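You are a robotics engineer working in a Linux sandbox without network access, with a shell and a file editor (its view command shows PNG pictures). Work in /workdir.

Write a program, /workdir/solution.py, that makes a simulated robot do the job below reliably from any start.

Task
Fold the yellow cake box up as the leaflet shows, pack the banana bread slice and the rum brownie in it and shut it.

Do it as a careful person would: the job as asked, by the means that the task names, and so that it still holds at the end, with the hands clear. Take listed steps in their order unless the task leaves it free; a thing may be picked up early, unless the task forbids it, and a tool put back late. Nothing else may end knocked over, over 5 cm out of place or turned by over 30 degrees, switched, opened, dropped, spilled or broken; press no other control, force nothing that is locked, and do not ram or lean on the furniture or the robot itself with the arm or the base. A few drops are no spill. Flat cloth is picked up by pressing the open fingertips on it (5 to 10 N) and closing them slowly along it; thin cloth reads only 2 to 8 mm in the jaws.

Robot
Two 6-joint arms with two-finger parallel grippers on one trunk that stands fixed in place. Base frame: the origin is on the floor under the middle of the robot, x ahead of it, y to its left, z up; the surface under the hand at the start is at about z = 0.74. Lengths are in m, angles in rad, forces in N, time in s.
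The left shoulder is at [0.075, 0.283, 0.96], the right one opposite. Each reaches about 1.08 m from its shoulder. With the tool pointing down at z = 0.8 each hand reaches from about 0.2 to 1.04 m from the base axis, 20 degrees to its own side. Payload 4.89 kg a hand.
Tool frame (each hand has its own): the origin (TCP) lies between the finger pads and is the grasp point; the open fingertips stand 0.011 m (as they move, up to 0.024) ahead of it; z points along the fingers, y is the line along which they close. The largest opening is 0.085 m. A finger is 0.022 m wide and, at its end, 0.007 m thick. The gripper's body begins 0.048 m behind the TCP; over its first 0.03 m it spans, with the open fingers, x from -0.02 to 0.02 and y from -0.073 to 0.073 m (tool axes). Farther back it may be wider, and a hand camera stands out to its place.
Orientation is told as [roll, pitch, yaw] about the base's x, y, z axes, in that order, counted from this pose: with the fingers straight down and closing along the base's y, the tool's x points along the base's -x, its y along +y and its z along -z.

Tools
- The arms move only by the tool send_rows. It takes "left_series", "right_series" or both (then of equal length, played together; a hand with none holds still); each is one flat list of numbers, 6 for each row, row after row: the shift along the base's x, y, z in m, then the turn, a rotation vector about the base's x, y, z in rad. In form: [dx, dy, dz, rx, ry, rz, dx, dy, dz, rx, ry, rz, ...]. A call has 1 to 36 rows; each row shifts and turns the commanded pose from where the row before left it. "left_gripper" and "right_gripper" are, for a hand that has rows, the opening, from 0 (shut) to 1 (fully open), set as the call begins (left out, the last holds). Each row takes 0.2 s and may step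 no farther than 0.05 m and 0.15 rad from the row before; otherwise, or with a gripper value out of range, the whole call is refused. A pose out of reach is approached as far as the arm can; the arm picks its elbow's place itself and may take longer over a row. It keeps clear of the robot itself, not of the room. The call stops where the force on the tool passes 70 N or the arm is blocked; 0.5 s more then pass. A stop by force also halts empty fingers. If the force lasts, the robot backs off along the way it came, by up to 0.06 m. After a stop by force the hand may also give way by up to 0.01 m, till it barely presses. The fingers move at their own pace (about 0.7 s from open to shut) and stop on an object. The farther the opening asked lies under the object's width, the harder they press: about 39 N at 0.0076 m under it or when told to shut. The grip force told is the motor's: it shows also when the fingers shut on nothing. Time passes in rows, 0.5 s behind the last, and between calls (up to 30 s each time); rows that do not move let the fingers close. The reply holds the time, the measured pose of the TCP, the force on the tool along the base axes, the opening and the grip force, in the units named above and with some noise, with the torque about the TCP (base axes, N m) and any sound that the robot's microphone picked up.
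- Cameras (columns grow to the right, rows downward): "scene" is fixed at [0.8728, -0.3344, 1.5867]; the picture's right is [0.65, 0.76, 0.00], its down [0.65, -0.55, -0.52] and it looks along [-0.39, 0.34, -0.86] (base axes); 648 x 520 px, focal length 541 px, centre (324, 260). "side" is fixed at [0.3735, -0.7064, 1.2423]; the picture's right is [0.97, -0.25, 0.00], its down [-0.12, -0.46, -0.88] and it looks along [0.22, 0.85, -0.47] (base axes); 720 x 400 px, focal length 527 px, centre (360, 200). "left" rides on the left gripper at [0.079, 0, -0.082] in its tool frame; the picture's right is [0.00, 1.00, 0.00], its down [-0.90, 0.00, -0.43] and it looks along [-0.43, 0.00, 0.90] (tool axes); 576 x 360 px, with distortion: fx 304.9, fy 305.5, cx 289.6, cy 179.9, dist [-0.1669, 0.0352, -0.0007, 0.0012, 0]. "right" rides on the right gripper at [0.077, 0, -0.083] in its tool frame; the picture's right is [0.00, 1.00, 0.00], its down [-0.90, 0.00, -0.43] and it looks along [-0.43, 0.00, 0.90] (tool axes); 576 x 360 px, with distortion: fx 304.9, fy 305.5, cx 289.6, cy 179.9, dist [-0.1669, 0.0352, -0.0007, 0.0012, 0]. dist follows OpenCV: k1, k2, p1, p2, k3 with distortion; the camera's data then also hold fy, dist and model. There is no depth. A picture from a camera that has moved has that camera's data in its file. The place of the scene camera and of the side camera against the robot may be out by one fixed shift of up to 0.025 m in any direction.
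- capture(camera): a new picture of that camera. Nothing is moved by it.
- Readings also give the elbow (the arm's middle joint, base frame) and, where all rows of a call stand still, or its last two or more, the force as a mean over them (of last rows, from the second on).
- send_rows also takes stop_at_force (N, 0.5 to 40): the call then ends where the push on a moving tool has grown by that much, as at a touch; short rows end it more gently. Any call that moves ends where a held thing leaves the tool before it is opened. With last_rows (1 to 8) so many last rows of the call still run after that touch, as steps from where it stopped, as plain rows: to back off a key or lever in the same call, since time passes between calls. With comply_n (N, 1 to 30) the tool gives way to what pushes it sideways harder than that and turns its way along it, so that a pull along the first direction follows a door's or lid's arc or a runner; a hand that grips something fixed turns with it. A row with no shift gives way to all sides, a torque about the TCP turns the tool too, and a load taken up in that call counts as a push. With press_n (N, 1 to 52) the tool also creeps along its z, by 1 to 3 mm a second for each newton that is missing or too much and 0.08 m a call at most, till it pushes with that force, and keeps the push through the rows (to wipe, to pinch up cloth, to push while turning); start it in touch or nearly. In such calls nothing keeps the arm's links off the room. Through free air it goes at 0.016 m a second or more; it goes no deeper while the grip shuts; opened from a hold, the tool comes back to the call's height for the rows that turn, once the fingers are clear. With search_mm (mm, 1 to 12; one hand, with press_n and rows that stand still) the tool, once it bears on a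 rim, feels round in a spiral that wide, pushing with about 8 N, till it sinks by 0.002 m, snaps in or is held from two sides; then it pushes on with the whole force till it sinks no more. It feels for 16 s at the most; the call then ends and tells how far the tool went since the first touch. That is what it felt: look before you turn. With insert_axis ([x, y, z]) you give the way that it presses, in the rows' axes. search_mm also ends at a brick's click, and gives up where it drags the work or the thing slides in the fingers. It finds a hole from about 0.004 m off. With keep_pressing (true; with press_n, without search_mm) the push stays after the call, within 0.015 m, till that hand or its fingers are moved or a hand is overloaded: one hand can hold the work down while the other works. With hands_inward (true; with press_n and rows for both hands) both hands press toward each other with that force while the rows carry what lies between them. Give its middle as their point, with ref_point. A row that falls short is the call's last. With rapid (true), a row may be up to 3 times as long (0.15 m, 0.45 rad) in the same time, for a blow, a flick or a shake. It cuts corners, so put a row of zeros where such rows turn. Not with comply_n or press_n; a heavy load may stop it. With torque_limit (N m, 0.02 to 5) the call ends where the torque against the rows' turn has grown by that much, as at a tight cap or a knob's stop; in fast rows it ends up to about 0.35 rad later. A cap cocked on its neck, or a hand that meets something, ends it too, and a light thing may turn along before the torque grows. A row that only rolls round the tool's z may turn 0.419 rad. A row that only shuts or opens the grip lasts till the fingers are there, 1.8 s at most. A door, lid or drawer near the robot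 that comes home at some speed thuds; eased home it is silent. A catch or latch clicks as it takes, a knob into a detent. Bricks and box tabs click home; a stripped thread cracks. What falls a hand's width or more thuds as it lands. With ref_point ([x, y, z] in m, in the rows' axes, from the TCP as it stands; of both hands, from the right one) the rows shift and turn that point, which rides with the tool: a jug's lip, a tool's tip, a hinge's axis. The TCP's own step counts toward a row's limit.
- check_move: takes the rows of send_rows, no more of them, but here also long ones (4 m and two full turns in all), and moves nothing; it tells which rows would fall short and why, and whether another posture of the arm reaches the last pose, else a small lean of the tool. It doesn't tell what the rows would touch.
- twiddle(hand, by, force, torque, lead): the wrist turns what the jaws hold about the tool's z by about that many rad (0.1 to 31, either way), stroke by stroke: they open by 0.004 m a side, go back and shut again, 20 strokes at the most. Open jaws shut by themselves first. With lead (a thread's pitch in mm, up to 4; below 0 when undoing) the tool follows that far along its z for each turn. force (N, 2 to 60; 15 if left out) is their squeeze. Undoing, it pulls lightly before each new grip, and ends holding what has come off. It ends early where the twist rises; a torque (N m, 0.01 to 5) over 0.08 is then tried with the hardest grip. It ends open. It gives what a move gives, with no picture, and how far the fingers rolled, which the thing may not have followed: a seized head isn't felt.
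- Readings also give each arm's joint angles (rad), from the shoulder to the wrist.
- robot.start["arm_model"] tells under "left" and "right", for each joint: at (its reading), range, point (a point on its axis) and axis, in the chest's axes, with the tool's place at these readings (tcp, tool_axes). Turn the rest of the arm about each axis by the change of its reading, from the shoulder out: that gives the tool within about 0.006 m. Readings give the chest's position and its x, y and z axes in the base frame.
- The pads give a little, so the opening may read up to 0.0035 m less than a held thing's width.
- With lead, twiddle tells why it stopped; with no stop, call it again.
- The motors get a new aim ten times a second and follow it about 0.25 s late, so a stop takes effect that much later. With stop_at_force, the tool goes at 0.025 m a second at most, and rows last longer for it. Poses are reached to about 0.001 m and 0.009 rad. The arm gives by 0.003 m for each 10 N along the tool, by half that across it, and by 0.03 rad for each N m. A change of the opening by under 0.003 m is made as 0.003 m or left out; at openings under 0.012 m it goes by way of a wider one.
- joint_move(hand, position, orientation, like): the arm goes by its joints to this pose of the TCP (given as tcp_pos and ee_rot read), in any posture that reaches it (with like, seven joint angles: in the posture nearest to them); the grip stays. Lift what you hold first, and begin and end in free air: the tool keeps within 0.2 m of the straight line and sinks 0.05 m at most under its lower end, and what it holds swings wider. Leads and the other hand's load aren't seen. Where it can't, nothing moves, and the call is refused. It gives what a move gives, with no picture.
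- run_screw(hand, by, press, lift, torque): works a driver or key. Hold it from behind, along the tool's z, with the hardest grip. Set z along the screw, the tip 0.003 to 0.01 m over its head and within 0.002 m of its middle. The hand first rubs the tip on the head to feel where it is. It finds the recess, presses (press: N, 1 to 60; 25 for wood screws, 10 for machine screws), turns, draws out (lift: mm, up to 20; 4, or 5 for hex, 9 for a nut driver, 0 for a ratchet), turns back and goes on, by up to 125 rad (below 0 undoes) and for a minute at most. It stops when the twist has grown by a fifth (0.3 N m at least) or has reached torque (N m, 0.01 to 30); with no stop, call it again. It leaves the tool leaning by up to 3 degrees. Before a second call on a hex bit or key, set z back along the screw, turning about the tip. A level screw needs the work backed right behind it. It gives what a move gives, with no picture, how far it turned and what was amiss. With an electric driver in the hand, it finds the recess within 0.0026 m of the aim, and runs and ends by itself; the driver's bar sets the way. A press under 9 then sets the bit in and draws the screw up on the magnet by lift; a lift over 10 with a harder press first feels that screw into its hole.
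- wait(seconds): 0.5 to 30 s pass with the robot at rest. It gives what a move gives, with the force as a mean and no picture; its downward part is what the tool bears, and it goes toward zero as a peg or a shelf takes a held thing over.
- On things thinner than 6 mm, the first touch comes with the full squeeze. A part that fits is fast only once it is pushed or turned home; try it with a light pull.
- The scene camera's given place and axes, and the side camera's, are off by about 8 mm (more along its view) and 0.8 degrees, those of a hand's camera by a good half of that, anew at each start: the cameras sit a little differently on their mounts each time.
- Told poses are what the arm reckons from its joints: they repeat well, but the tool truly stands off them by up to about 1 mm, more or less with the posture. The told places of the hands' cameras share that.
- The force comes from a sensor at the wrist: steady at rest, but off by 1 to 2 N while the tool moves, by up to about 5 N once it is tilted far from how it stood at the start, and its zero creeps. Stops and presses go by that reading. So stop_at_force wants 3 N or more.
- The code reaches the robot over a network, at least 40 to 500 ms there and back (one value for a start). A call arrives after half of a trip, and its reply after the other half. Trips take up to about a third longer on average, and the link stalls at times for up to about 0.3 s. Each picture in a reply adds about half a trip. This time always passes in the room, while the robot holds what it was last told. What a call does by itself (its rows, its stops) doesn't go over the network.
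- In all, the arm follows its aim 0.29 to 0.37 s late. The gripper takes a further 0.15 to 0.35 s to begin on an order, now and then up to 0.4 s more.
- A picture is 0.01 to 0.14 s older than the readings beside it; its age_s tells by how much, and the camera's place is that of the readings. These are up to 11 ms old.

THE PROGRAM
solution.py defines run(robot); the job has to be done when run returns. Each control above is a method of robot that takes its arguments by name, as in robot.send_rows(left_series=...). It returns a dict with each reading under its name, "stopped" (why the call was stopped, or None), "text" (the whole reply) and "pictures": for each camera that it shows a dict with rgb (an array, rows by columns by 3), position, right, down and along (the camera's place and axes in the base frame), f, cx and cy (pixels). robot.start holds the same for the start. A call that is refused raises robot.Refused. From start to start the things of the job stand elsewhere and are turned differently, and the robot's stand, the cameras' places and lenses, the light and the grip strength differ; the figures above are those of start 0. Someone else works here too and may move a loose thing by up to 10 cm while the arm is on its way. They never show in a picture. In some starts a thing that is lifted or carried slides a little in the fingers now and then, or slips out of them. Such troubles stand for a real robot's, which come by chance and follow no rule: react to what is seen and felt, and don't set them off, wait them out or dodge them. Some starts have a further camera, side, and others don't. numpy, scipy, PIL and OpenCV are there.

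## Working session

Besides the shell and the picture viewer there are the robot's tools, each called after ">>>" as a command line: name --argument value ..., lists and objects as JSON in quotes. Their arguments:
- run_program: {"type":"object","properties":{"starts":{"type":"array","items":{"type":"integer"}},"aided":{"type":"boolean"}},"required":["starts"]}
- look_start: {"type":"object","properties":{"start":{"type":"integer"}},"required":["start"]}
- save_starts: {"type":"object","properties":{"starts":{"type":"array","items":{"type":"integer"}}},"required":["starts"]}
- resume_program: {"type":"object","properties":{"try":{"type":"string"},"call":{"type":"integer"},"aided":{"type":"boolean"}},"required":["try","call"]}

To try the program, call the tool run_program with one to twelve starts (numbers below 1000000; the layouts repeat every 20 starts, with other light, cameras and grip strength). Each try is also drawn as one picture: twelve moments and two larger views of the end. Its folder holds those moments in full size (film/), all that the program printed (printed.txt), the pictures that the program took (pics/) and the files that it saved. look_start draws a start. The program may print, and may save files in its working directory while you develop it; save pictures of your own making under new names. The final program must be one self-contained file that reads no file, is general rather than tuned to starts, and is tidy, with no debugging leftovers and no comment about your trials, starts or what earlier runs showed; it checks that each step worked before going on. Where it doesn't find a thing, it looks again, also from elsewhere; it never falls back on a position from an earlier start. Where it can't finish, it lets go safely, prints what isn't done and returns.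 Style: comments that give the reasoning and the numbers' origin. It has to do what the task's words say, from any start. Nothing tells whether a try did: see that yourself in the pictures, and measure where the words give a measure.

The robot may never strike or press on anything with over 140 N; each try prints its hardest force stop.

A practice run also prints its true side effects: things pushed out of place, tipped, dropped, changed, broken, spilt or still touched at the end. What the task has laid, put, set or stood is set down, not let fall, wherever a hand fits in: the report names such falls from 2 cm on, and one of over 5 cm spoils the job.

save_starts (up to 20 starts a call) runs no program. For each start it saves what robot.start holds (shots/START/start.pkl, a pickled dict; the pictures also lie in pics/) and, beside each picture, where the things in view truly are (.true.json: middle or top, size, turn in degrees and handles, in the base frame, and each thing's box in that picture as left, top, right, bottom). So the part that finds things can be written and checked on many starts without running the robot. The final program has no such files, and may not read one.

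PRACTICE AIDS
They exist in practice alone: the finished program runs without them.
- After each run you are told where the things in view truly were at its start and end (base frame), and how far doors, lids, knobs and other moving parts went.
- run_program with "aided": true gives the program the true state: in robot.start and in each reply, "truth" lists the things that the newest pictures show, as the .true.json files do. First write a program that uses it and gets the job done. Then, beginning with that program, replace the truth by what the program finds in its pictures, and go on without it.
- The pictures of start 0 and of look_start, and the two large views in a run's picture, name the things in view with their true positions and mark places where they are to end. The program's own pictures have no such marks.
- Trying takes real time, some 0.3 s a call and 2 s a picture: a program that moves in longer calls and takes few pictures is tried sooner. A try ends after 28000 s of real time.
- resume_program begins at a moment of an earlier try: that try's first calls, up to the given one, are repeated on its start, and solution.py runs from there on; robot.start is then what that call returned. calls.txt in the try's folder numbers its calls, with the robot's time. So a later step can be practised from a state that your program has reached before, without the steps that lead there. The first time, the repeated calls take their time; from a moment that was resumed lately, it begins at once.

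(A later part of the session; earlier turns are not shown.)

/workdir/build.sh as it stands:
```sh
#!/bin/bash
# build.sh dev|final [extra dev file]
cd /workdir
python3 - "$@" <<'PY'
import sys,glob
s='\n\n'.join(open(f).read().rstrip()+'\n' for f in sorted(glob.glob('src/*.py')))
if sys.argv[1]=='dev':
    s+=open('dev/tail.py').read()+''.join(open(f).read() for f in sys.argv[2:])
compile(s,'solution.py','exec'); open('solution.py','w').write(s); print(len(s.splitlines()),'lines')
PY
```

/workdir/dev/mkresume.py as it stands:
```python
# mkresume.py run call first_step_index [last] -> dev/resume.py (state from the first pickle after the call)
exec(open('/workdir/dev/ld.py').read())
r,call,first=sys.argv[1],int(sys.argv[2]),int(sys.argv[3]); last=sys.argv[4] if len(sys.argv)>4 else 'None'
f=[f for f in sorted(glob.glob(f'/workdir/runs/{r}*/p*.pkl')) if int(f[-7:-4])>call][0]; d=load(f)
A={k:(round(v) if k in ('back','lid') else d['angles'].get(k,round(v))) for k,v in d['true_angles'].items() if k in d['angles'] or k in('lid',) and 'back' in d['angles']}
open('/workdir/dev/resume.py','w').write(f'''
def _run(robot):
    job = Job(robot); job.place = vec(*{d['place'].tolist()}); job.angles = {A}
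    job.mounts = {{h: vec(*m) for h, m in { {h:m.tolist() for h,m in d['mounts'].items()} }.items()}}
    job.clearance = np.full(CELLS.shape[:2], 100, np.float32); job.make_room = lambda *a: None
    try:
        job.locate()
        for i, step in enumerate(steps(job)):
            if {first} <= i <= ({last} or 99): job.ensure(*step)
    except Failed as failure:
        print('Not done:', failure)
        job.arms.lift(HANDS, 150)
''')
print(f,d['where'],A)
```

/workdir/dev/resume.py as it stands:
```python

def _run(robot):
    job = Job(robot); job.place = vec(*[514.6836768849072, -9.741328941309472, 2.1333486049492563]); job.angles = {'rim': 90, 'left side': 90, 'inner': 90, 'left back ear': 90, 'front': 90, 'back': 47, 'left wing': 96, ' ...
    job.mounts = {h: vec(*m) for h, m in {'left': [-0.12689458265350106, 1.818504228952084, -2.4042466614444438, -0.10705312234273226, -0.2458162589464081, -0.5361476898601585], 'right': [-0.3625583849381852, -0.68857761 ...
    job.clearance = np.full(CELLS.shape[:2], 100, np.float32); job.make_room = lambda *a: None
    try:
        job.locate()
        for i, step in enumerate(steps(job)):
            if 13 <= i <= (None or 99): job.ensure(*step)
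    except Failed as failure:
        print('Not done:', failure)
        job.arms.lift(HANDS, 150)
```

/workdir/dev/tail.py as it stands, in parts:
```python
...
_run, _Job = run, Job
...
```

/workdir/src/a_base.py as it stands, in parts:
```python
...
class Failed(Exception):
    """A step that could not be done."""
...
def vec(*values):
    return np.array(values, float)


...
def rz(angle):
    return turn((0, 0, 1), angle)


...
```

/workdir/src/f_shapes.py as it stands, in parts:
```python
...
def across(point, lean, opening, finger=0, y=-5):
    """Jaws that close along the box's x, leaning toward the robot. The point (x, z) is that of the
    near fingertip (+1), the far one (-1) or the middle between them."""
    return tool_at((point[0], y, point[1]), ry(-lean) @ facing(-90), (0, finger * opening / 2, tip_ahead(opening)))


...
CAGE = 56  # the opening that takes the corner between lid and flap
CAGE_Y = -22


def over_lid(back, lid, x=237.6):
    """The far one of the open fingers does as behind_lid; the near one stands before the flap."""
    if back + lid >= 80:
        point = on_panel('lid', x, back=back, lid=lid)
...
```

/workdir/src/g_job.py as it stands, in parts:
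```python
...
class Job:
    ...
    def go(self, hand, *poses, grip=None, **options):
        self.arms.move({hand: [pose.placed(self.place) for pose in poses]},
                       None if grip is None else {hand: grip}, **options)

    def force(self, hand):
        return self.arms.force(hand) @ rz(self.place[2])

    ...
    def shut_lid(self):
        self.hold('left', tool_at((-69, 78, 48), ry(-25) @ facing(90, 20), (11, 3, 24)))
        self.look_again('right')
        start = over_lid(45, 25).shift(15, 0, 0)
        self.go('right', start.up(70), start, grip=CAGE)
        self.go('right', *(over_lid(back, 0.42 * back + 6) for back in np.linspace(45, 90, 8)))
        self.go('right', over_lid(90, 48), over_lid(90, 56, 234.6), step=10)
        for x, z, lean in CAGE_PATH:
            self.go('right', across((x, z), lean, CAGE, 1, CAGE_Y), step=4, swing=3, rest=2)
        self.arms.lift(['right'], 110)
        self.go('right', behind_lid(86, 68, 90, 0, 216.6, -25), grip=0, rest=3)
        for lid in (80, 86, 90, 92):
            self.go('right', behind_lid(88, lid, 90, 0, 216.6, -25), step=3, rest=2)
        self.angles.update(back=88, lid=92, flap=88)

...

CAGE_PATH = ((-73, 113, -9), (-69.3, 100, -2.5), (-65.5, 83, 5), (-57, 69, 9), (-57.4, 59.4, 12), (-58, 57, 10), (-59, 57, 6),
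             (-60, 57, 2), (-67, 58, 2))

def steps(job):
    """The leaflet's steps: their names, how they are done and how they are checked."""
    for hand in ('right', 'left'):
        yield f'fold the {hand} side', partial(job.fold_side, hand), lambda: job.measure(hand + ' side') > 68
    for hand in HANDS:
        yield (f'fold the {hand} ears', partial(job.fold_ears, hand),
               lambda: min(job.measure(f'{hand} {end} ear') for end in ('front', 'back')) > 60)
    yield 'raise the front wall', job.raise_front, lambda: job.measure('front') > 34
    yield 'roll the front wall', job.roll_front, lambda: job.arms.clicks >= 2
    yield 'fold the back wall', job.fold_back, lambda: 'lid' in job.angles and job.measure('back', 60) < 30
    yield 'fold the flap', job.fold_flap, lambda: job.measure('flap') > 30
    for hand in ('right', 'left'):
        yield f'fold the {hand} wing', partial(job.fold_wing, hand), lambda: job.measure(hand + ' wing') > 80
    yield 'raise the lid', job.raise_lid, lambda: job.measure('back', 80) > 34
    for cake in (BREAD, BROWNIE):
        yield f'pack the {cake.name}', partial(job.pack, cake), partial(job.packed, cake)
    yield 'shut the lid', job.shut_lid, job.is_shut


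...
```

>>> run_program --starts '[6,9,10,19]' --aided true

```text
start 6: the program ran to its end; ended at 698 s after 320 calls; force stops 0; side effects: none; picture: runs/058_start6/film.png
truly, at the start (base frame, m): yellow cake box middle [0.455, -0.012, 0.741], turned -60.0 degrees; banana bread slice middle [0.548, 0.301, 0.757], turned 134.0 degrees; yellow cake box inside top [0.457, -0.012, 0.743], turned -60.0 degrees; rum brownie middle [0.548, -0.329, 0.758], turned -129.0 degrees; green cake board middle [0.548, 0.301, 0.744], turned 138.0 degrees; yellow cake box left lid wing middle [0.565, 0.167, 0.741], turned to 0.0 degrees (shut 90.0, open 0.0); white cake board middle [0.548, -0.329, 0.744], turned -133.0 degrees; yellow cake box left back ear middle [0.481, 0.129, 0.741], turned to 0.0 degrees (shut 90.0, open 0.0); yellow cake box lid flap middle [0.686, 0.123, 0.741], turned to 0.0 degrees (shut 90.0, open 0.0); yellow cake box lid middle [0.613, 0.081, 0.741], turned to -0.0 degrees (shut 90.0, open 0.0); yellow cake box right side middle [0.511, -0.107, 0.741], turned to 0.0 degrees (shut 90.0, open 0.0); yellow cake box right front ear middle [0.427, -0.156, 0.741], turned to -0.0 degrees (shut 90.0, open 0.0); yellow cake box back wall middle [0.537, 0.035, 0.741], turned to -0.0 degrees (shut 90.0, open 0.0); yellow cake box right back ear middle [0.591, -0.059, 0.741], turned to 0.0 degrees (shut 90.0, open 0.0); yellow cake box left side middle [0.4, 0.082, 0.741], turned to 0.0 degrees (shut 90.0, open 0.0); yellow cake box right lid wing middle [0.666, -0.003, 0.741], turned to 0.0 degrees (shut 90.0, open 0.0)
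truly, at the end (base frame, m): yellow cake box middle [0.488, -0.045, 0.741], turned -77.0 degrees; banana bread slice middle [0.485, -0.02, 0.752], turned -167.0 degrees; yellow cake box inside top [0.49, -0.045, 0.743], turned -77.0 degrees; rum brownie middle [0.498, -0.082, 0.753], turned -77.0 degrees; yellow cake box right lid wing middle [0.51, -0.122, 0.77], turned to 97.5 degrees (shut 90.0, open 0.0); yellow cake box left lid wing middle [0.475, 0.034, 0.77], turned to 96.2 degrees (shut 90.0, open 0.0); yellow cake box right side middle [0.507, -0.13, 0.764], turned to 89.3 degrees (shut 90.0, open 0.0); yellow cake box left side middle [0.469, 0.039, 0.764], turned to 89.3 degrees (shut 90.0, open 0.0); yellow cake box right back ear middle [0.568, -0.09, 0.764], turned to 89.3 degrees (shut 90.0, open 0.0); yellow cake box left back ear middle [0.541, 0.03, 0.764], turned to 89.3 degrees (shut 90.0, open 0.0); yellow cake box lid middle [0.495, -0.044, 0.786], turned to 92.8 degrees (shut 90.0, open 0.0); yellow cake box right front ear middle [0.434, -0.117, 0.764], turned to 89.6 degrees (shut 90.0, open 0.0); yellow cake box left front ear middle [0.409, -0.004, 0.764], turned to 89.6 degrees (shut 90.0, open 0.0); white cake board middle [0.548, -0.329, 0.744], turned -133.0 degrees; yellow cake box wall top middle [0.421, -0.061, 0.787], turned to 89.3 degrees (shut 90.0, open 0.0); yellow cake box back wall middle [0.559, -0.029, 0.764], turned to 87.2 degrees (shut 90.0, open 0.0)
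truly, parts that move: yellow cake box left lid wing turns from 90 (shut) to 0 (open) degrees: 0 at the start, 0 to 162.6 on the way, 96.2 at the end; yellow cake box left back ear turns from 90 (shut) to 0 (open) degrees: 0 at the start, -6.1 to 159.9 on the way, 89.3 at the end; yellow cake box lid flap turns from 90 (shut) to 0 (open) degrees: 0 at the start, 0 to 94.9 on the way, 86.6 at the end; yellow cake box lid turns from 90 (shut) to 0 (open) degrees: -0 at the start, -0 to 92.8 on the way, 92.8 at the end; yellow cake box right side turns from 90 (shut) to 0 (open) degrees: 0 at the start, 0 to 140.2 on the way, 89.3 at the end; yellow cake box right front ear turns from 90 (shut) to 0 (open) degrees: -0 at the start, -12.2 to 151.4 on the way, 89.6 at the end; yellow cake box back wall turns from 90 (shut) to 0 (open) degrees: -0 at the start, -0.1 to 90.7 on the way, 87.2 at the end; yellow cake box right back ear turns from 90 (shut) to 0 (open) degrees: 0 at the start, -12.1 to 156.8 on the way, 89.3 at the end
320 calls BW=86 FW=89 IW=90 LBE=89 LF=87 LFE=90 LLW=96 LS=89 Ld=93 RBE=89 RFE=90 RLW=98 RS=89 WT=89

start 9: the program ran to its end; ended at 829 s after 347 calls; force stops 0; side effects: none; picture: runs/058_start9/film.png
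truly, at the start (base frame, m): yellow cake box middle [0.436, -0.03, 0.741], turned -72.0 degrees; banana bread slice middle [0.461, 0.229, 0.757], turned 172.0 degrees; yellow cake box inside top [0.437, -0.029, 0.743], turned -72.0 degrees; rum brownie middle [0.401, -0.313, 0.758], turned 78.0 degrees; green cake board middle [0.461, 0.229, 0.744], turned 176.0 degrees; white cake board middle [0.401, -0.313, 0.744], turned 74.0 degrees; yellow cake box left lid wing middle [0.581, 0.123, 0.741], turned to 0.0 degrees (shut 90.0, open 0.0); yellow cake box left back ear middle [0.49, 0.103, 0.741], turned to 0.0 degrees (shut 90.0, open 0.0); yellow cake box right side middle [0.47, -0.133, 0.741], turned to 0.0 degrees (shut 90.0, open 0.0); yellow cake box right back ear middle [0.559, -0.103, 0.741], turned to 0.0 degrees (shut 90.0, open 0.0); yellow cake box right front ear middle [0.378, -0.164, 0.741], turned to -0.0 degrees (shut 90.0, open 0.0); yellow cake box left side middle [0.401, 0.074, 0.741], turned to 0.0 degrees (shut 90.0, open 0.0); yellow cake box lid middle [0.61, 0.028, 0.741], turned to 0.0 degrees (shut 90.0, open 0.0); yellow cake box back wall middle [0.525, 0.0, 0.741], turned to -0.0 degrees (shut 90.0, open 0.0); yellow cake box lid flap middle [0.69, 0.055, 0.741], turned to 0.0 degrees (shut 90.0, open 0.0); yellow cake box right lid wing middle [0.643, -0.065, 0.741], turned to 0.0 degrees (shut 90.0, open 0.0)
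truly, at the end (base frame, m): yellow cake box middle [0.432, -0.038, 0.741], turned -85.0 degrees; banana bread slice middle [0.431, -0.016, 0.752], turned -174.0 degrees; yellow cake box inside top [0.433, -0.038, 0.743], turned -85.0 degrees; rum brownie middle [0.435, -0.078, 0.753], turned 96.0 degrees; yellow cake box left lid wing middle [0.429, 0.041, 0.77], turned to 97.5 degrees (shut 90.0, open 0.0); yellow cake box right lid wing middle [0.443, -0.118, 0.77], turned to 95.1 degrees (shut 90.0, open 0.0); yellow cake box left side middle [0.424, 0.048, 0.764], turned to 90.5 degrees (shut 90.0, open 0.0); yellow cake box right side middle [0.439, -0.124, 0.764], turned to 91.3 degrees (shut 90.0, open 0.0); yellow cake box right back ear middle [0.505, -0.093, 0.763], turned to 89.4 degrees (shut 90.0, open 0.0); yellow cake box left back ear middle [0.495, 0.028, 0.764], turned to 89.4 degrees (shut 90.0, open 0.0); green cake board middle [0.461, 0.229, 0.744], turned 176.0 degrees; yellow cake box lid middle [0.439, -0.038, 0.787], turned to 92.4 degrees (shut 90.0, open 0.0); yellow cake box left front ear middle [0.359, 0.013, 0.764], turned to 89.6 degrees (shut 90.0, open 0.0); yellow cake box right front ear middle [0.368, -0.102, 0.763], turned to 89.6 degrees (shut 90.0, open 0.0); white cake board middle [0.401, -0.313, 0.744], turned 74.0 degrees; yellow cake box wall top middle [0.363, -0.044, 0.787], turned to 89.8 degrees (shut 90.0, open 0.0)
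truly, parts that move: yellow cake box left lid wing turns from 90 (shut) to 0 (open) degrees: 0 at the start, 0 to 164.8 on the way, 97.5 at the end; yellow cake box left back ear turns from 90 (shut) to 0 (open) degrees: 0 at the start, -14.9 to 157.7 on the way, 89.4 at the end; yellow cake box right side turns from 90 (shut) to 0 (open) degrees: 0 at the start, 0 to 138.6 on the way, 91.3 at the end; yellow cake box right back ear turns from 90 (shut) to 0 (open) degrees: 0 at the start, -8.6 to 160.5 on the way, 89.4 at the end; yellow cake box right front ear turns from 90 (shut) to 0 (open) degrees: -0 at the start, -8.6 to 154.2 on the way, 89.6 at the end; yellow cake box left side turns from 90 (shut) to 0 (open) degrees: 0 at the start, 0 to 141.5 on the way, 90.5 at the end; yellow cake box lid turns from 90 (shut) to 0 (open) degrees: 0 at the start, 0 to 92.4 on the way, 92.4 at the end; yellow cake box back wall turns from 90 (shut) to 0 (open) degrees: -0 at the start, -0.6 to 90.4 on the way, 87.2 at the end
shut the lid: not yet done
347 calls BW=87 FW=89 IW=89 LBE=89 LF=87 LFE=90 LLW=98 LS=90 Ld=92 RBE=89 RFE=90 RLW=96 RS=91 WT=90

start 10: the program ran to its end; ended at 770 s after 315 calls; force stops 0; side effects: none; picture: runs/058_start10/film.png
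truly, at the start (base frame, m): yellow cake box middle [0.425, -0.071, 0.741], turned -112.0 degrees; banana bread slice middle [0.423, 0.202, 0.757], turned 154.0 degrees; yellow cake box inside top [0.427, -0.072, 0.743], turned -112.0 degrees; rum brownie middle [0.43, -0.374, 0.758], turned -155.0 degrees; yellow cake box left side middle [0.467, 0.03, 0.741], turned to 0.0 degrees (shut 90.0, open 0.0); yellow cake box left back ear middle [0.553, -0.006, 0.741], turned to 0.0 degrees (shut 90.0, open 0.0); white cake board middle [0.43, -0.374, 0.744], turned -159.0 degrees; green cake board middle [0.423, 0.202, 0.744], turned 158.0 degrees; yellow cake box left front ear middle [0.377, 0.067, 0.741], turned to -0.0 degrees (shut 90.0, open 0.0); yellow cake box left lid wing middle [0.635, -0.05, 0.741], turned to 0.0 degrees (shut 90.0, open 0.0); yellow cake box right back ear middle [0.471, -0.207, 0.741], turned to 0.0 degrees (shut 90.0, open 0.0); yellow cake box right lid wing middle [0.56, -0.233, 0.741], turned to 0.0 degrees (shut 90.0, open 0.0); yellow cake box back wall middle [0.512, -0.107, 0.741], turned to -0.0 degrees (shut 90.0, open 0.0); yellow cake box right side middle [0.384, -0.172, 0.741], turned to 0.0 degrees (shut 90.0, open 0.0); yellow cake box front wall middle [0.338, -0.035, 0.741], turned to -0.0 degrees (shut 90.0, open 0.0); yellow cake box lid middle [0.595, -0.14, 0.741], turned to 0.0 degrees (shut 90.0, open 0.0)
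truly, at the end (base frame, m): yellow cake box middle [0.444, -0.061, 0.741], turned -101.0 degrees; banana bread slice middle [0.451, -0.037, 0.752], turned 170.0 degrees; yellow cake box inside top [0.446, -0.062, 0.743], turned -101.0 degrees; rum brownie middle [0.439, -0.098, 0.753], turned -100.0 degrees; yellow cake box right lid wing middle [0.434, -0.141, 0.769], turned to 96.2 degrees (shut 90.0, open 0.0); yellow cake box left lid wing middle [0.463, 0.017, 0.769], turned to 94.5 degrees (shut 90.0, open 0.0); yellow cake box right side middle [0.428, -0.147, 0.764], turned to 89.5 degrees (shut 90.0, open 0.0); yellow cake box left side middle [0.46, 0.024, 0.764], turned to 89.5 degrees (shut 90.0, open 0.0); yellow cake box right back ear middle [0.5, -0.134, 0.764], turned to 89.4 degrees (shut 90.0, open 0.0); yellow cake box left back ear middle [0.523, -0.014, 0.764], turned to 89.4 degrees (shut 90.0, open 0.0); yellow cake box lid middle [0.451, -0.063, 0.786], turned to 93.0 degrees (shut 90.0, open 0.0); yellow cake box right front ear middle [0.366, -0.106, 0.764], turned to 89.6 degrees (shut 90.0, open 0.0); yellow cake box left front ear middle [0.388, 0.008, 0.764], turned to 89.6 degrees (shut 90.0, open 0.0); green cake board middle [0.423, 0.202, 0.744], turned 158.0 degrees; white cake board middle [0.43, -0.374, 0.744], turned -159.0 degrees; yellow cake box wall top middle [0.377, -0.049, 0.786], turned to 91.0 degrees (shut 90.0, open 0.0)
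truly, parts that move: yellow cake box left side turns from 90 (shut) to 0 (open) degrees: 0 at the start, 0 to 138.9 on the way, 89.5 at the end; yellow cake box left back ear turns from 90 (shut) to 0 (open) degrees: 0 at the start, -9.4 to 158.4 on the way, 89.4 at the end; yellow cake box left front ear turns from 90 (shut) to 0 (open) degrees: -0 at the start, -9.4 to 155.8 on the way, 89.6 at the end; yellow cake box left lid wing turns from 90 (shut) to 0 (open) degrees: 0 at the start, 0 to 159.9 on the way, 94.5 at the end; yellow cake box right back ear turns from 90 (shut) to 0 (open) degrees: 0 at the start, -12.3 to 156.6 on the way, 89.4 at the end; yellow cake box right lid wing turns from 90 (shut) to 0 (open) degrees: 0 at the start, 0 to 162.5 on the way, 96.2 at the end; yellow cake box back wall turns from 90 (shut) to 0 (open) degrees: -0 at the start, -0.2 to 90.7 on the way, 87.2 at the end; yellow cake box right side turns from 90 (shut) to 0 (open) degrees: 0 at the start, 0 to 140.3 on the way, 89.5 at the end
315 calls BW=87 FW=90 IW=89 LBE=89 LF=87 LFE=90 LLW=95 LS=89 Ld=93 RBE=89 RFE=90 RLW=97 RS=89 WT=91

start 19: the program ran to its end; ended at 706 s after 315 calls; force stops 0; side effects: none; picture: runs/058_start19/film.png
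truly, at the start (base frame, m): yellow cake box middle [0.413, -0.134, 0.741], turned -107.0 degrees; banana bread slice middle [0.401, 0.175, 0.757], turned 178.0 degrees; yellow cake box inside top [0.414, -0.134, 0.743], turned -107.0 degrees; rum brownie middle [0.413, -0.377, 0.758], turned -12.0 degrees; yellow cake box left back ear middle [0.534, -0.057, 0.741], turned to 0.0 degrees (shut 90.0, open 0.0); yellow cake box left lid wing middle [0.62, -0.094, 0.741], turned to 0.0 degrees (shut 90.0, open 0.0); yellow cake box left side middle [0.445, -0.03, 0.741], turned to 0.0 degrees (shut 90.0, open 0.0); box leaflet middle [0.819, -0.03, 0.873], turned -81.0 degrees; yellow cake box back wall middle [0.503, -0.162, 0.741], turned to -0.0 degrees (shut 90.0, open 0.0); yellow cake box right lid wing middle [0.561, -0.283, 0.741], turned to 0.0 degrees (shut 90.0, open 0.0); yellow cake box lid middle [0.588, -0.188, 0.741], turned to 0.0 degrees (shut 90.0, open 0.0); white cake board middle [0.413, -0.377, 0.744], turned -16.0 degrees; yellow cake box left front ear middle [0.352, -0.001, 0.741], turned to -0.0 degrees (shut 90.0, open 0.0); green cake board middle [0.401, 0.175, 0.744], turned -178.0 degrees; yellow cake box right back ear middle [0.47, -0.266, 0.741], turned to 0.0 degrees (shut 90.0, open 0.0); yellow cake box lid flap middle [0.668, -0.213, 0.741], turned to 0.0 degrees (shut 90.0, open 0.0)
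truly, at the end (base frame, m): yellow cake box middle [0.426, -0.087, 0.741], turned -99.0 degrees; banana bread slice middle [0.431, -0.066, 0.752], turned 171.0 degrees; yellow cake box inside top [0.428, -0.088, 0.743], turned -99.0 degrees; rum brownie middle [0.422, -0.127, 0.753], turned 81.0 degrees; yellow cake box left lid wing middle [0.443, -0.009, 0.77], turned to 97.1 degrees (shut 90.0, open 0.0); yellow cake box right lid wing middle [0.419, -0.167, 0.77], turned to 95.7 degrees (shut 90.0, open 0.0); yellow cake box left side middle [0.439, -0.002, 0.764], turned to 89.2 degrees (shut 90.0, open 0.0); yellow cake box right side middle [0.413, -0.173, 0.764], turned to 89.2 degrees (shut 90.0, open 0.0); yellow cake box right back ear middle [0.485, -0.158, 0.764], turned to 89.3 degrees (shut 90.0, open 0.0); yellow cake box left back ear middle [0.503, -0.037, 0.764], turned to 89.3 degrees (shut 90.0, open 0.0); yellow cake box lid middle [0.433, -0.088, 0.786], turned to 92.8 degrees (shut 90.0, open 0.0); white cake board middle [0.413, -0.377, 0.744], turned -16.0 degrees; yellow cake box left front ear middle [0.368, -0.019, 0.764], turned to 89.6 degrees (shut 90.0, open 0.0); yellow cake box right front ear middle [0.35, -0.135, 0.764], turned to 89.6 degrees (shut 90.0, open 0.0); green cake board middle [0.401, 0.175, 0.744], turned -178.0 degrees; yellow cake box wall top middle [0.359, -0.077, 0.787], turned to 88.6 degrees (shut 90.0, open 0.0)
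truly, parts that move: yellow cake box left back ear turns from 90 (shut) to 0 (open) degrees: 0 at the start, -12 to 156.5 on the way, 89.3 at the end; yellow cake box left lid wing turns from 90 (shut) to 0 (open) degrees: 0 at the start, 0 to 164.1 on the way, 97.1 at the end; yellow cake box left side turns from 90 (shut) to 0 (open) degrees: 0 at the start, 0 to 140.2 on the way, 89.2 at the end; yellow cake box back wall turns from 90 (shut) to 0 (open) degrees: -0 at the start, -0.1 to 86.5 on the way, 86.5 at the end; yellow cake box right lid wing turns from 90 (shut) to 0 (open) degrees: 0 at the start, 0 to 161.9 on the way, 95.7 at the end; yellow cake box lid turns from 90 (shut) to 0 (open) degrees: 0 at the start, 0 to 92.8 on the way, 92.8 at the end; yellow cake box left front ear turns from 90 (shut) to 0 (open) degrees: -0 at the start, -12 to 152 on the way, 89.6 at the end; yellow cake box right back ear turns from 90 (shut) to 0 (open) degrees: 0 at the start, -9.9 to 160.2 on the way, 89.3 at the end
315 calls BW=86 FW=89 IW=90 LBE=89 LF=87 LFE=90 LLW=98 LS=88 Ld=93 RBE=90 RFE=90 RLW=96 RS=88 WT=89
```

```bash
cd /workdir; cp solution.py /tmp/sol_058.py; for r in runs/058*; do echo $r $(grep -E "^FIT" $r/log.txt | awk '{printf "%s ", $2}'); grep -A1 -E "pack:[0-9]+ CAP" $r/log.txt | grep FIT; done; awk '/shut_lid/,0' runs/058_start9/log.txt | grep -vE "stand_back" | cut -c1-150 | head -48
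```

```text
runs/058_start10 0.12 0.37 0.99 1.00 0.86 0.98 0.98 0.93 0.91 0.96 0.94 0.96 0.89 0.93 0.90 0.92 0.90 0.75 0.91 0.76 0.85 0.85 0.91 0.84 0.90 0.89 0.79 0.67 0.69 0.76 0.98 0.84
FIT 0.79 [-0.7  1.2  0.1]
FIT 0.69 [-1.5 -3.1 -0.4]
runs/058_start19 0.00 0.60 0.99 1.00 0.86 0.97 0.98 0.85 0.92 0.96 0.87 0.96 0.90 0.89 0.91 0.82 0.88 0.83 0.92 0.82 0.81 0.91 0.91 0.91 0.91 0.85 0.79 0.85 0.67 0.82 0.92 0.94
FIT 0.79 [-0.3  1.1  0.3]
FIT 0.67 [-2.  -1.3 -0.7]
runs/058_start6 0.06 0.68 0.94 0.99 0.86 0.99 0.98 0.89 0.91 0.99 0.90 0.97 0.89 0.91 0.90 0.89 0.82 0.73 0.93 0.68 0.83 0.92 0.91 0.86 0.84 0.93 0.77 0.81 0.72 0.94 0.89 0.92
FIT 0.77 [-1.1  2.2  0. ]
FIT 0.72 [-0.5 -2.6  0. ]
runs/058_start9 0.10 0.59 0.99 1.00 0.86 0.96 0.96 0.92 0.86 0.97 0.89 0.96 0.89 0.96 0.92 0.82 0.82 0.86 0.92 0.88 0.81 0.79 0.91 0.92 0.85 0.86 0.86 0.69 0.72 0.70 0.88 0.68 0.82 0.84
FIT 0.86 [-1.5  2.2  0.2]
FIT 0.72 [-0.3 -0.6 -0.1]
[291] shut_lid/hold:868 l(-73 68 60.3) F(0 0 -0) w0/21.8 | box=[ 2.  1. -0.],-0,0
[292] shut_lid/hold:870 l(-73 67 48.9) F(0 2 6) w0/22.0 | box=[ 2.  1. -0.],-0,0
[293] shut_lid/hold/press:615 l(-73 67 48.5) F(-2 3 22) w0/21.6 | box=[2. 1. 0.],-0,0
[294] shut_lid/look_again/view_from:789 r(40 -94 225.1) F(-1 0 -1) w85/0.1 | box=[2. 1. 0.],-0,0
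[295] shut_lid/look_again/view_from:790 CAP right place=[432.4 -29.9  10. ] | box=[2. 1. 0.],-0,0
FIT 0.88 [ 0.9 -0.2 -0.2]
[296] shut_lid:1075 r(136 -22 150.9) F(1 1 -1) w56/0.1 | 
[297] shut_lid:1076 r(-39 -22 139.6) F(2 1 -1) w56/0.3 | Ld=43
[298] shut_lid:1077 r(-53 -22 119.0) F(0 1 -1) w56/0.2 | Ld=55
[299] shut_lid:1079 r(-45 -22 108.5) F(0 1 0) w56/0.4 | Ld=57
[300] shut_lid:1079 r(-41 -22 99.4) F(-0 2 0) w56/0.8 | LF=57 Ld=60
[301] shut_lid:1079 r(-37 -22 85.4) F(-2 0 1) w57/1.8 | LF=68 Ld=70 RBE=91
[302] shut_lid:1079 r(-31 -22 74.0) F(-4 1 3) w57/2.2 | LF=86 Ld=74 RBE=89 box=[ 2.  1. -0.],0,0
[303] shut_lid:1079 r(-32 -22 66.1) F(-4 -0 2) w58/2.6 | LF=89 Ld=77 box=[ 2.  1. -0.],0,0
[304] shut_lid:1079 r(-31 -22 63.4) F(-4 -0 3) w58/3.2 | Ld=79 RLW=95 box=[ 2.  1. -0.],0,0
[305] shut_lid:1079 r(-30 -22 64.3) F(-1 -1 8) w58/3.8 | box=[ 2.  1. -0.],0,0
[306] shut_lid:1079 r(-29 -22 65.3) F(2 -2 13) w60/6.9 | box=[ 2.  1. -0.],0,0
[307] shut_lid:1079 r(-34 -22 66.6) F(1 0 1) w57/1.3 STOP stopped in row 3 (right hand): the held thing left the tool; the commanded pose is now the m
[308] shut_lid:1079 r(-35 -22 66.9) F(6 -3 17) w59/7.7 | box=[ 2.  1. -0.],0,0
[309] shut_lid/lift:625 r(-39 -22 87.9) F(-1 1 -1) w56/0.1 | LF=78 Ld=77 box=[2. 1. 0.],0,0
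[310] shut_lid:1081 r(-3 -25 90.8) F(-1 1 -0) w0/21.7 | LF=50 LLW=98 Ld=73 ban@[15. 25. 12.],-178,t0 box=[15.  2. -0.],2,0 rum@[ 16. -37.  13.],92,t0
[311] shut_lid:1083 r(-14 -25 68.7) F(-0 0 0) w0/20.0 | Ld=79 box=[15.  2. -0.],2,0
[312] shut_lid:1083 r(-14 -25 59.4) F(2 -1 2) w0/20.1 | BW=90 LF=42 Ld=84 box=[16.  1.  0.],1,0
[313] shut_lid:1083 r(-15 -25 53.4) F(3 -1 9) w0/19.9 | LF=25 Ld=87 ban@[20. 22. 12.],-180,t0 box=[19. -1. -0.],-1,0 rum@[ 18. -41.  13.],90,t0
[314] shut_lid:1083 r(-14 -25 49.8) F(3 -1 12) w0/19.9 | LF=2 Ld=89 box=[19. -1. -0.],-1,0
[317] locate:808 CAP left place=[433.4 -30.1   9.8] | box=[-3. -7. -0.],-4,0
[318] locate:808 CAP right place=[433.4 -30.1   9.8] | box=[-3. -7. -0.],-4,0
FIT 0.68 [-2.6 -9.5 -3.6]
MEASURE {'back': 56, 'lid': 40, 'flap': 50}
[319] shut_lid/hold:868 l(-73 67 59.5) F(-0 0 -0) w0/23.7 | BW=51 box=[ 2.  2. -0.],-0,0
[320] shut_lid/hold:870 l(-73 67 49.0) F(-1 2 7) w0/24.4 | box=[ 2.  2. -0.],-0,0
[321] shut_lid/hold/press:615 l(-73 67 48.6) F(-2 3 23) w0/23.8 | box=[2. 2. 0.],-0,0
[322] shut_lid/look_again/view_from:789 r(40 -95 225.2) F(-1 -0 -0) w85/0.1 | box=[2. 2. 0.],-0,0
[323] shut_lid/look_again/view_from:790 CAP right place=[430.8 -39.5   6.3] | box=[2. 2. 0.],-0,0
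FIT 0.82 [1.2 1.6 0. ]
[324] shut_lid:1075 r(136 -21 151.1) F(-0 1 -1) w56/0.1 | 
[325] shut_lid:1076 r(-31 -25 151.8) F(14 -11 23) w60/11.2 | FW=90 LBE=92 LF=31 LLW=100 LS=90 Ld=61 ban@[-2. 20. 14.],-182,t2 box=[-4. -2.  2.],-3,2 r
[326] shut_lid:1077 r(-53 -23 118.6) F(1 2 0) w56/0.0 | LLW=99 Ld=63 RLW=98 RS=91 box=[-4. -2. -0.],-3,0
[327] shut_lid:1079 r(-46 -22 111.4) F(-8 -2 7) w60/8.6 | LF=35 RBE=99 box=[-4. -2. -0.],-3,0
[328] shut_lid:1079 r(-42 -22 104.4) F(-10 -2 12) w64/17.4 | FW=89 LF=49 Ld=65 RBE=94 box=[-2. -2. -0.],-2,0 rum@[ -3. -41.  13.],89,t0
[329] shut_lid:1079 r(-37 -22 91.5) F(-4 -0 7) w69/22.8 | LF=73 Ld=66 RBE=89 box=[-2. -1. -0.],-2,0
[330] shut_lid:1079 r(-32 -21 75.7) F(-4 -0 2) w60/2.8 STOP stopped in row 5 (right hand): the held thing left the tool; the commanded pose is now the
[331] shut_lid:1079 r(-29 -22 74.6) F(-4 2 2) w59/3.2 | LF=99 ban@[ 1. 22. 12.],-181,t0 box=[-1. -1. -0.],-1,0
[332] shut_lid:1079 r(-30 -22 65.8) F(-5 1 2) w60/3.0 | LF=102 LLW=98 Ld=77 RLW=96 box=[-1. -1. -0.],-1,0
[333] shut_lid:1079 r(-30 -22 62.3) F(-4 2 1) w60/2.1 | BW=85 Ld=79 box=[-1. -0. -0.],-1,0
[334] shut_lid:1079 r(-31 -22 61.1) F(-4 3 2) w60/2.9 | LF=101 box=[-1. -0. -0.],-1,0
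[335] shut_lid:1079 r(-31 -22 58.4) F(-4 2 2) w60/3.8 | LF=99 Ld=81 box=[ 0. -0. -0.],-1,0
[336] shut_lid:1079 r(-38 -22 59.2) F(-1 1 2) w58/0.1 STOP stopped in row 4 (right hand): the held thing left the tool; the commanded pose is now the 
```

View /workdir/runs/058_start9/film.png

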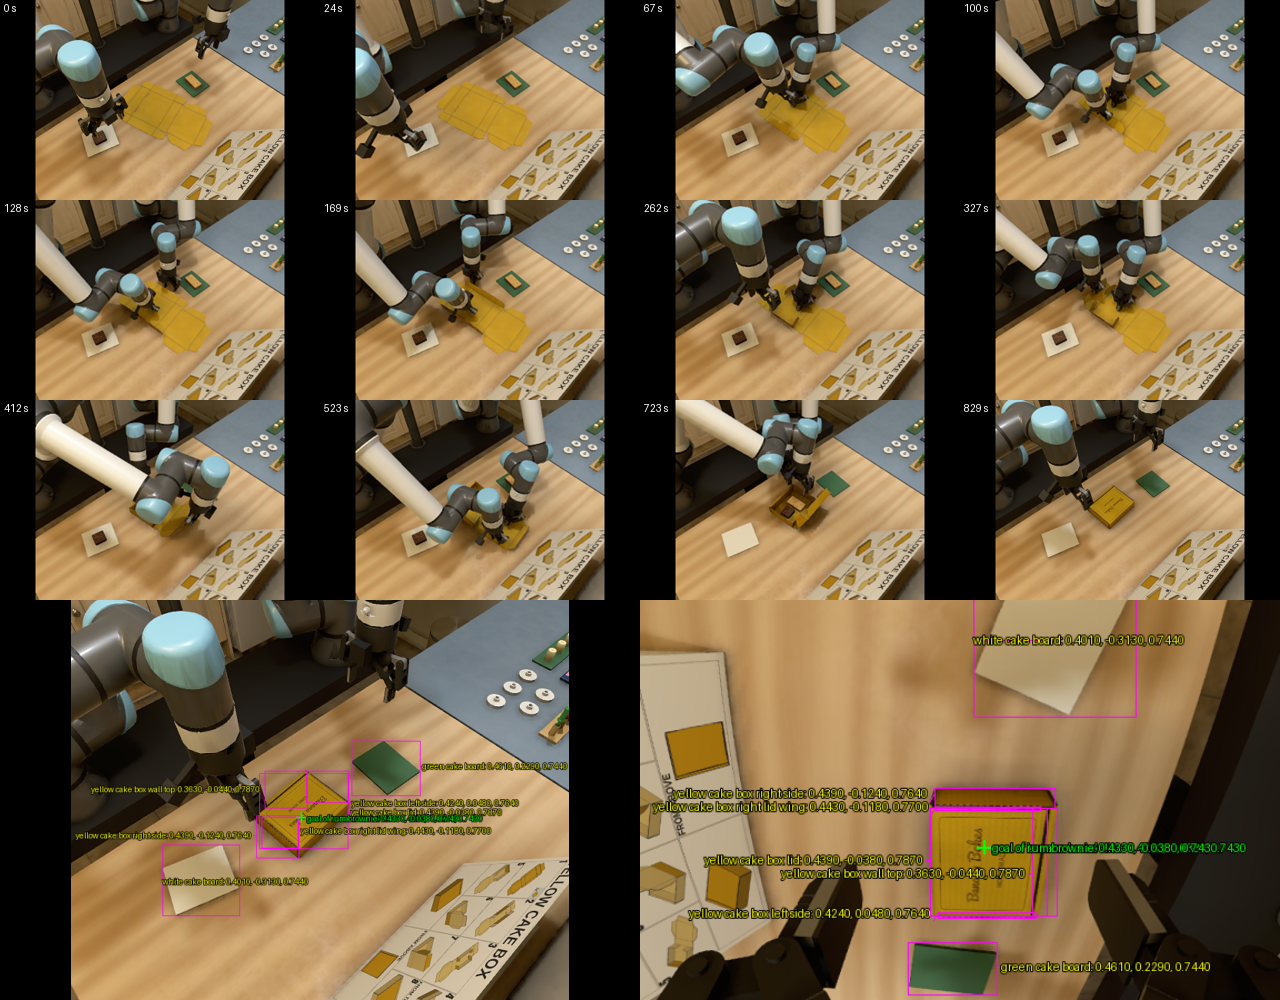

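```bash
cd /workdir && for r in 058_start6 058_start10 058_start19 057_start4; do echo $r; awk '/shut_lid\/look_again/,0' runs/$r/log.txt | grep -vE "stand_back|locate|view_from:789" | sed -E 's/STOP stopped in row ([0-9]+) \((left|right) hand\): the held thing[^|]*/HT\1 /; s/shut_lid[^ ]* //; s/(ban|rum)@[^t]*t[0-9]+//g' | cut -c1-110 | sed -n '2p;6,20p'; done
```

```text
058_start6
FIT 0.89 [0.6 1.1 0.2]
[302] r(-46 -22 108.3) F(-1 1 0) w56/0.1 | BW=91 Ld=57 box=[-0. -3.  0.],0,0
[303] r(-41 -22 99.6) F(-2 -0 1) w56/0.8 | BW=90 LF=60 Ld=60 box=[-0. -3.  0.],0,0
[304] r(-38 -22 85.6) F(-2 -1 1) w56/1.4 | BW=84 LF=70 Ld=70 box=[-0. -3.  0.],0,0
[305] r(-30 -22 73.8) F(-4 0 2) w57/2.4 | LF=92 Ld=74 box=[-0. -3. -0.],0,0
[306] r(-30 -22 64.3) F(-4 0 2) w56/1.4 | BW=85 LF=95 Ld=78 box=[-0. -3.  0.],0,0
[307] r(-31 -22 62.7) F(-5 -0 3) w57/3.5 | LF=92 LLW=96 Ld=80 box=[-0. -3. -0.],0,0
[308] r(-31 -22 60.8) F(-3 -1 4) w56/0.8 | Ld=82 RLW=98 box=[ 0. -2. -0.],0,0
[309] r(-31 -22 58.4) F(-2 1 2) w56/0.1 | BW=86 Ld=85 box=[ 0. -2. -0.],0,0
[310] r(-39 -22 58.2) F(0 -0 1) w56/0.8 | LF=91 Ld=86 box=[-0. -3.  0.],0,0
[311] r(-40 -21 89.5) F(-1 0 -1) w56/0.0 | box=[-0. -3.  0.],0,0
[312] r(-3 -25 91.3) F(-1 0 -1) w0/30.3 | box=[-0. -3.  0.],0,0
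[313] r(-13 -25 69.7) F(-1 0 -1) w0/30.3 | box=[-0. -3.  0.],0,0
[314] r(-15 -25 58.8) F(-1 -0 1) w0/28.4 | Ld=87 box=[-0. -3. -0.],0,0
[315] r(-16 -25 51.1) F(-1 0 1) w0/27.6 | LF=88 Ld=91 box=[-0. -3.  0.],0,0
[316] r(-15 -25 47.9) F(-1 0 1) w0/27.7 | LF=87 Ld=93 box=[-0. -3.  0.],0,0
058_start10
FIT 0.98 [ 0.7 -0.5  0.2]
[296] r(-45 -23 108.3) F(1 -0 1) w56/0.2 | BW=91 Ld=56
[297] r(-41 -22 99.0) F(-0 0 2) w57/0.7 | BW=89 LF=59 Ld=61
[298] r(-38 -22 85.6) F(-2 -0 2) w57/1.5 | LF=70 Ld=70 RBE=90
[299] r(-30 -22 73.2) F(-4 1 3) w57/2.0 | BW=85 LF=93 Ld=74
[300] r(-31 -22 65.5) F(-5 1 4) w58/2.9 | LF=95 Ld=77 RLW=97
[301] r(-32 -22 62.6) F(-5 0 4) w58/2.5 | BW=86 LF=92 LLW=95 Ld=80
[302] r(-32 -23 60.4) F(-3 0 5) w56/0.5 HT4 | Ld=82
[303] r(-31 -22 60.7) F(-1 -2 3) w57/1.2 | FW=90
[304] r(-32 -22 59.2) F(-1 -1 3) w56/0.7 | Ld=84
[305] r(-39 -22 59.2) F(1 -0 1) w56/0.1 | LF=91
[306] r(-39 -22 89.4) F(-0 0 0) w56/0.0 | 
[307] r(-3 -25 91.8) F(-0 0 0) w0/23.8 | 
[308] r(-14 -25 68.3) F(0 -0 1) w0/23.1 | 
[309] r(-15 -25 59.0) F(1 0 2) w0/20.0 | BW=87 Ld=87
[310] r(-16 -25 51.2) F(0 0 2) w0/20.0 | LF=88 Ld=91
058_start19
FIT 0.92 [ 0.7 -0.2  0.2]
[296] r(-46 -22 109.2) F(-0 1 1) w56/0.5 | Ld=56
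[297] r(-41 -22 98.4) F(-1 1 2) w56/1.1 | LF=58 Ld=62
[298] r(-38 -21 85.0) F(-2 -1 3) w56/1.4 | LF=69 Ld=71 RBE=90
[299] r(-30 -21 73.6) F(-4 1 3) w57/2.7 | LF=91 Ld=74
[300] r(-31 -22 65.6) F(-4 0 4) w57/2.8 | LF=93 LLW=98 Ld=77 RLW=96
[301] r(-31 -22 62.8) F(-5 1 5) w58/3.7 | Ld=79
[302] r(-31 -21 60.7) F(-1 -1 4) w56/0.0 HT4 | BW=86 LF=92 Ld=82
[303] r(-31 -22 60.9) F(0 1 3) w56/0.6 | 
[304] r(-32 -22 58.2) F(-1 -0 3) w56/0.2 | Ld=85
[305] r(-39 -22 58.5) F(1 -0 1) w56/0.4 | 
[306] r(-39 -22 89.5) F(0 1 0) w56/0.0 | 
[307] r(-3 -25 91.8) F(-0 0 0) w0/27.2 | 
[308] r(-13 -26 68.4) F(0 0 1) w0/27.0 | 
[309] r(-15 -25 58.3) F(1 -0 2) w0/24.9 | LF=90 Ld=87
[310] r(-15 -25 51.6) F(-0 1 2) w0/25.0 | LF=88 Ld=91
057_start4
[305] CAP right place=[421.6 -72.5  -8.7] | 
[309] r(-45 -22 108.1) F(-1 -1 1) w56/0 | BW=91 Ld=56
[310] r(-42 -22 99.9) F(-1 1 2) w56/0 | LF=60 Ld=58
[311] r(-38 -22 84.8) F(-2 -0 2) w57/1 | LF=71 Ld=70 RBE=91
[312] r(-30 -22 73.7) F(-3 1 4) w57/2 | BW=84 LF=93 Ld=73
[313] r(-31 -22 66.7) F(-3 -0 5) w57/3 | LF=94 Ld=76
[314] r(-31 -22 63.0) F(-4 -0 4) w58/3 | BW=86 LLW=95 Ld=79
[315] r(-31 -22 60.4) F(-3 -0 4) w57/2 | LF=92 Ld=82 RLW=96
[316] r(-32 -22 58.7) F(-2 -1 3) w56/0 HT3 | Ld=84
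[317] r(-32 -22 58.4) F(-0 -1 2) w56/0 | 
[318] r(-38 -22 58.9) F(2 -1 1) w56/1 | BW=86
[319] r(-39 -22 90.2) F(-0 -0 -0) w56/0 | 
[320] r(-4 -25 91.7) F(-0 -1 0) w0/27 | 
[321] r(-13 -25 68.1) F(0 0 0) w0/28 | 
[322] r(-15 -24 59.3) F(-1 -0 2) w0/29 | LF=91 Ld=87 box=[ 0. -2.  0.],-0,0
[323] r(-16 -25 51.3) F(-0 -0 2) w0/29 | LF=88 Ld=91 box=[ 0. -2.  0.],-0,0
```

```bash
cd /workdir && python3 - <<'E'
p='src/g_job.py'; s=open(p).read()
a=s.index("CAGE_PATH = (("); b=s.index("def steps(job)")
s=s[:a]+s[b:]
s=s.replace('''        for x, z, lean in CAGE_PATH:
            self.go('right', across((x, z), lean, CAGE, 1, CAGE_Y), step=4, swing=3, rest=2)
''','''        free = self.force('right')
        for x, z, lean in TUCK:
            self.go('right', across((x, z), lean, CAGE, 1, CAGE_Y), step=4, swing=3, rest=2)
            # The lid comes down under 5 N, unless its flap stands on the rim.
            if lean < 10 and z < 60 and (self.force('right') - free)[2] > 9:
                raise Failed('the flap has caught on the rim')
''')
s=s.replace("over_lid(90, 56, 234.6), step=10)","over_lid(90, 56, 234.6), step=10, rest=2)")
open(p,'w').write(s)
p='src/f_shapes.py'; s=open(p).read()
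s=s.replace('''CAGE_Y = -22
''','''CAGE_Y = -22
# The near fingertip's x and z and the jaws' lean. While the far finger brings the lid down, the near
# one folds the flap to about 100 degrees; under 90 its edge would land on the rim. Then it makes way.
TUCK = ((-73, 113, -9), (-69.3, 100, -2.5), (-65, 83, 5), (-54.5, 69, 9), (-54.5, 59.4, 12), (-55.5, 57, 10),
        (-57.5, 57, 6), (-60, 57, 2), (-67, 58, 2))
''')
open(p,'w').write(s)
E
sed -n '286,291p' runs/058_start9/log.txt | cut -c1-80; grep -n "shut_lid/hold" runs/058_start9/log.txt | head -1; python3 dev/mkresume.py 058_start9 290 13; cat >> dev/resume.py <<'E'
_la = _Job.look_again
def look_again(self, *a):
    _la(self, *a); self.place = self.place + (*(rz(self.place[2]) @ OFF)[:2], 0)
_Job.look_again = look_again
OFF = vec(0, 0, 0)
E
cat dev/resume.py | head -5;  ./build.sh dev dev/resume.py
```

```text
[248] pack:1166 CAP left place=[432.7 -31.2  10. ] | box=[ 2.  2. -0.],0,0
[249] pack:1168 CAP right place=[432.7 -31.2  10. ] | box=[ 2.  2. -0.],0,0
FIT 0.86 [-1.5  2.2  0.2]
[250] pack/set_down:1145 l(1 24 16.3) F(1 -0 -0) w47/1.3 | ban@[ 4. 24. 22.],-18
[251] pack/set_down:1146 l(2 24 5.7) F(0 1 2) w47/1.3 | ban@[ 5. 25. 12.],-180,t
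[252] pack/set_down:1147 l(2 24 7.4) F(0 0 0) w56/0.0 | box=[ 2.  2. -0.],0,0
333:[291] shut_lid/hold:868 l(-73 68 60.3) F(0 0 -0) w0/21.8 | box=[ 2.  1. -0.],-0,0
/workdir/runs/058_start9/p295.pkl shut_lid/look_again/view_from:790 {'right side': 90, 'right front ear': 90, 'right back ear': 90, 'left side': 90, 'left front ear': 90, 'left back ear': 90, 'inner': 90, 'rim': 90, 'front': 90, 'flap': 57, 'lid': 25, 'back': 47, 'right wing': 97, 'left wing': 105}

def _run(robot):
    job = Job(robot); job.place = vec(*[432.4230308978227, -29.878438219241588, 10.031216442516486]); job.angles = {'right side': 90, 'right front ear': 90, 'right back ear': 90, 'left side': 90, 'left front ear': 90, 'left back ear': 90, 'inner': 90, 'rim': 90, 'front': 90, 'flap': 57, 'lid': 25, 'back': 47, 'right wing': 97, 'left wing': 105}
    job.mounts = {h: vec(*m) for h, m in {'left': [-0.5571419826700834, -0.39177168778187305, -6.802244033734726, -0.07156057239009775, -0.8198250109863674, -0.023610136546633603], 'right': [-5.609170948144273, -0.7506363793832322, -2.7305992076493384, 0.14726616129133183, 0.037952588549563265, 0.17872470025696718]}.items()}
    job.clearance = np.full(CELLS.shape[:2], 100, np.float32); job.make_room = lambda *a: None
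1308 lines
```

```bash
cd /workdir && sed -i 's/^OFF = .*/OFF = vec(-2, 0, 0)/' dev/resume.py && ./build.sh dev dev/resume.py && cat > lid.sh <<'E'
#!/bin/bash
awk '/shut_lid\/look_again/,0' /workdir/runs/$1*/log.txt | grep -vE "stand_back|locate|view_from" | sed -E 's/STOP stopped in row ([0-9]+) \((left|right) hand\): the held thing[^|]*/HT\1 /; s/shut_lid[^ ]* //; s/(ban|rum)@[^t]*t[0-9]+//g; s/box=\[[^]]*\][^ ]*//' | cut -c1-100
E
chmod +x lid.sh
```

```text
1308 lines
```

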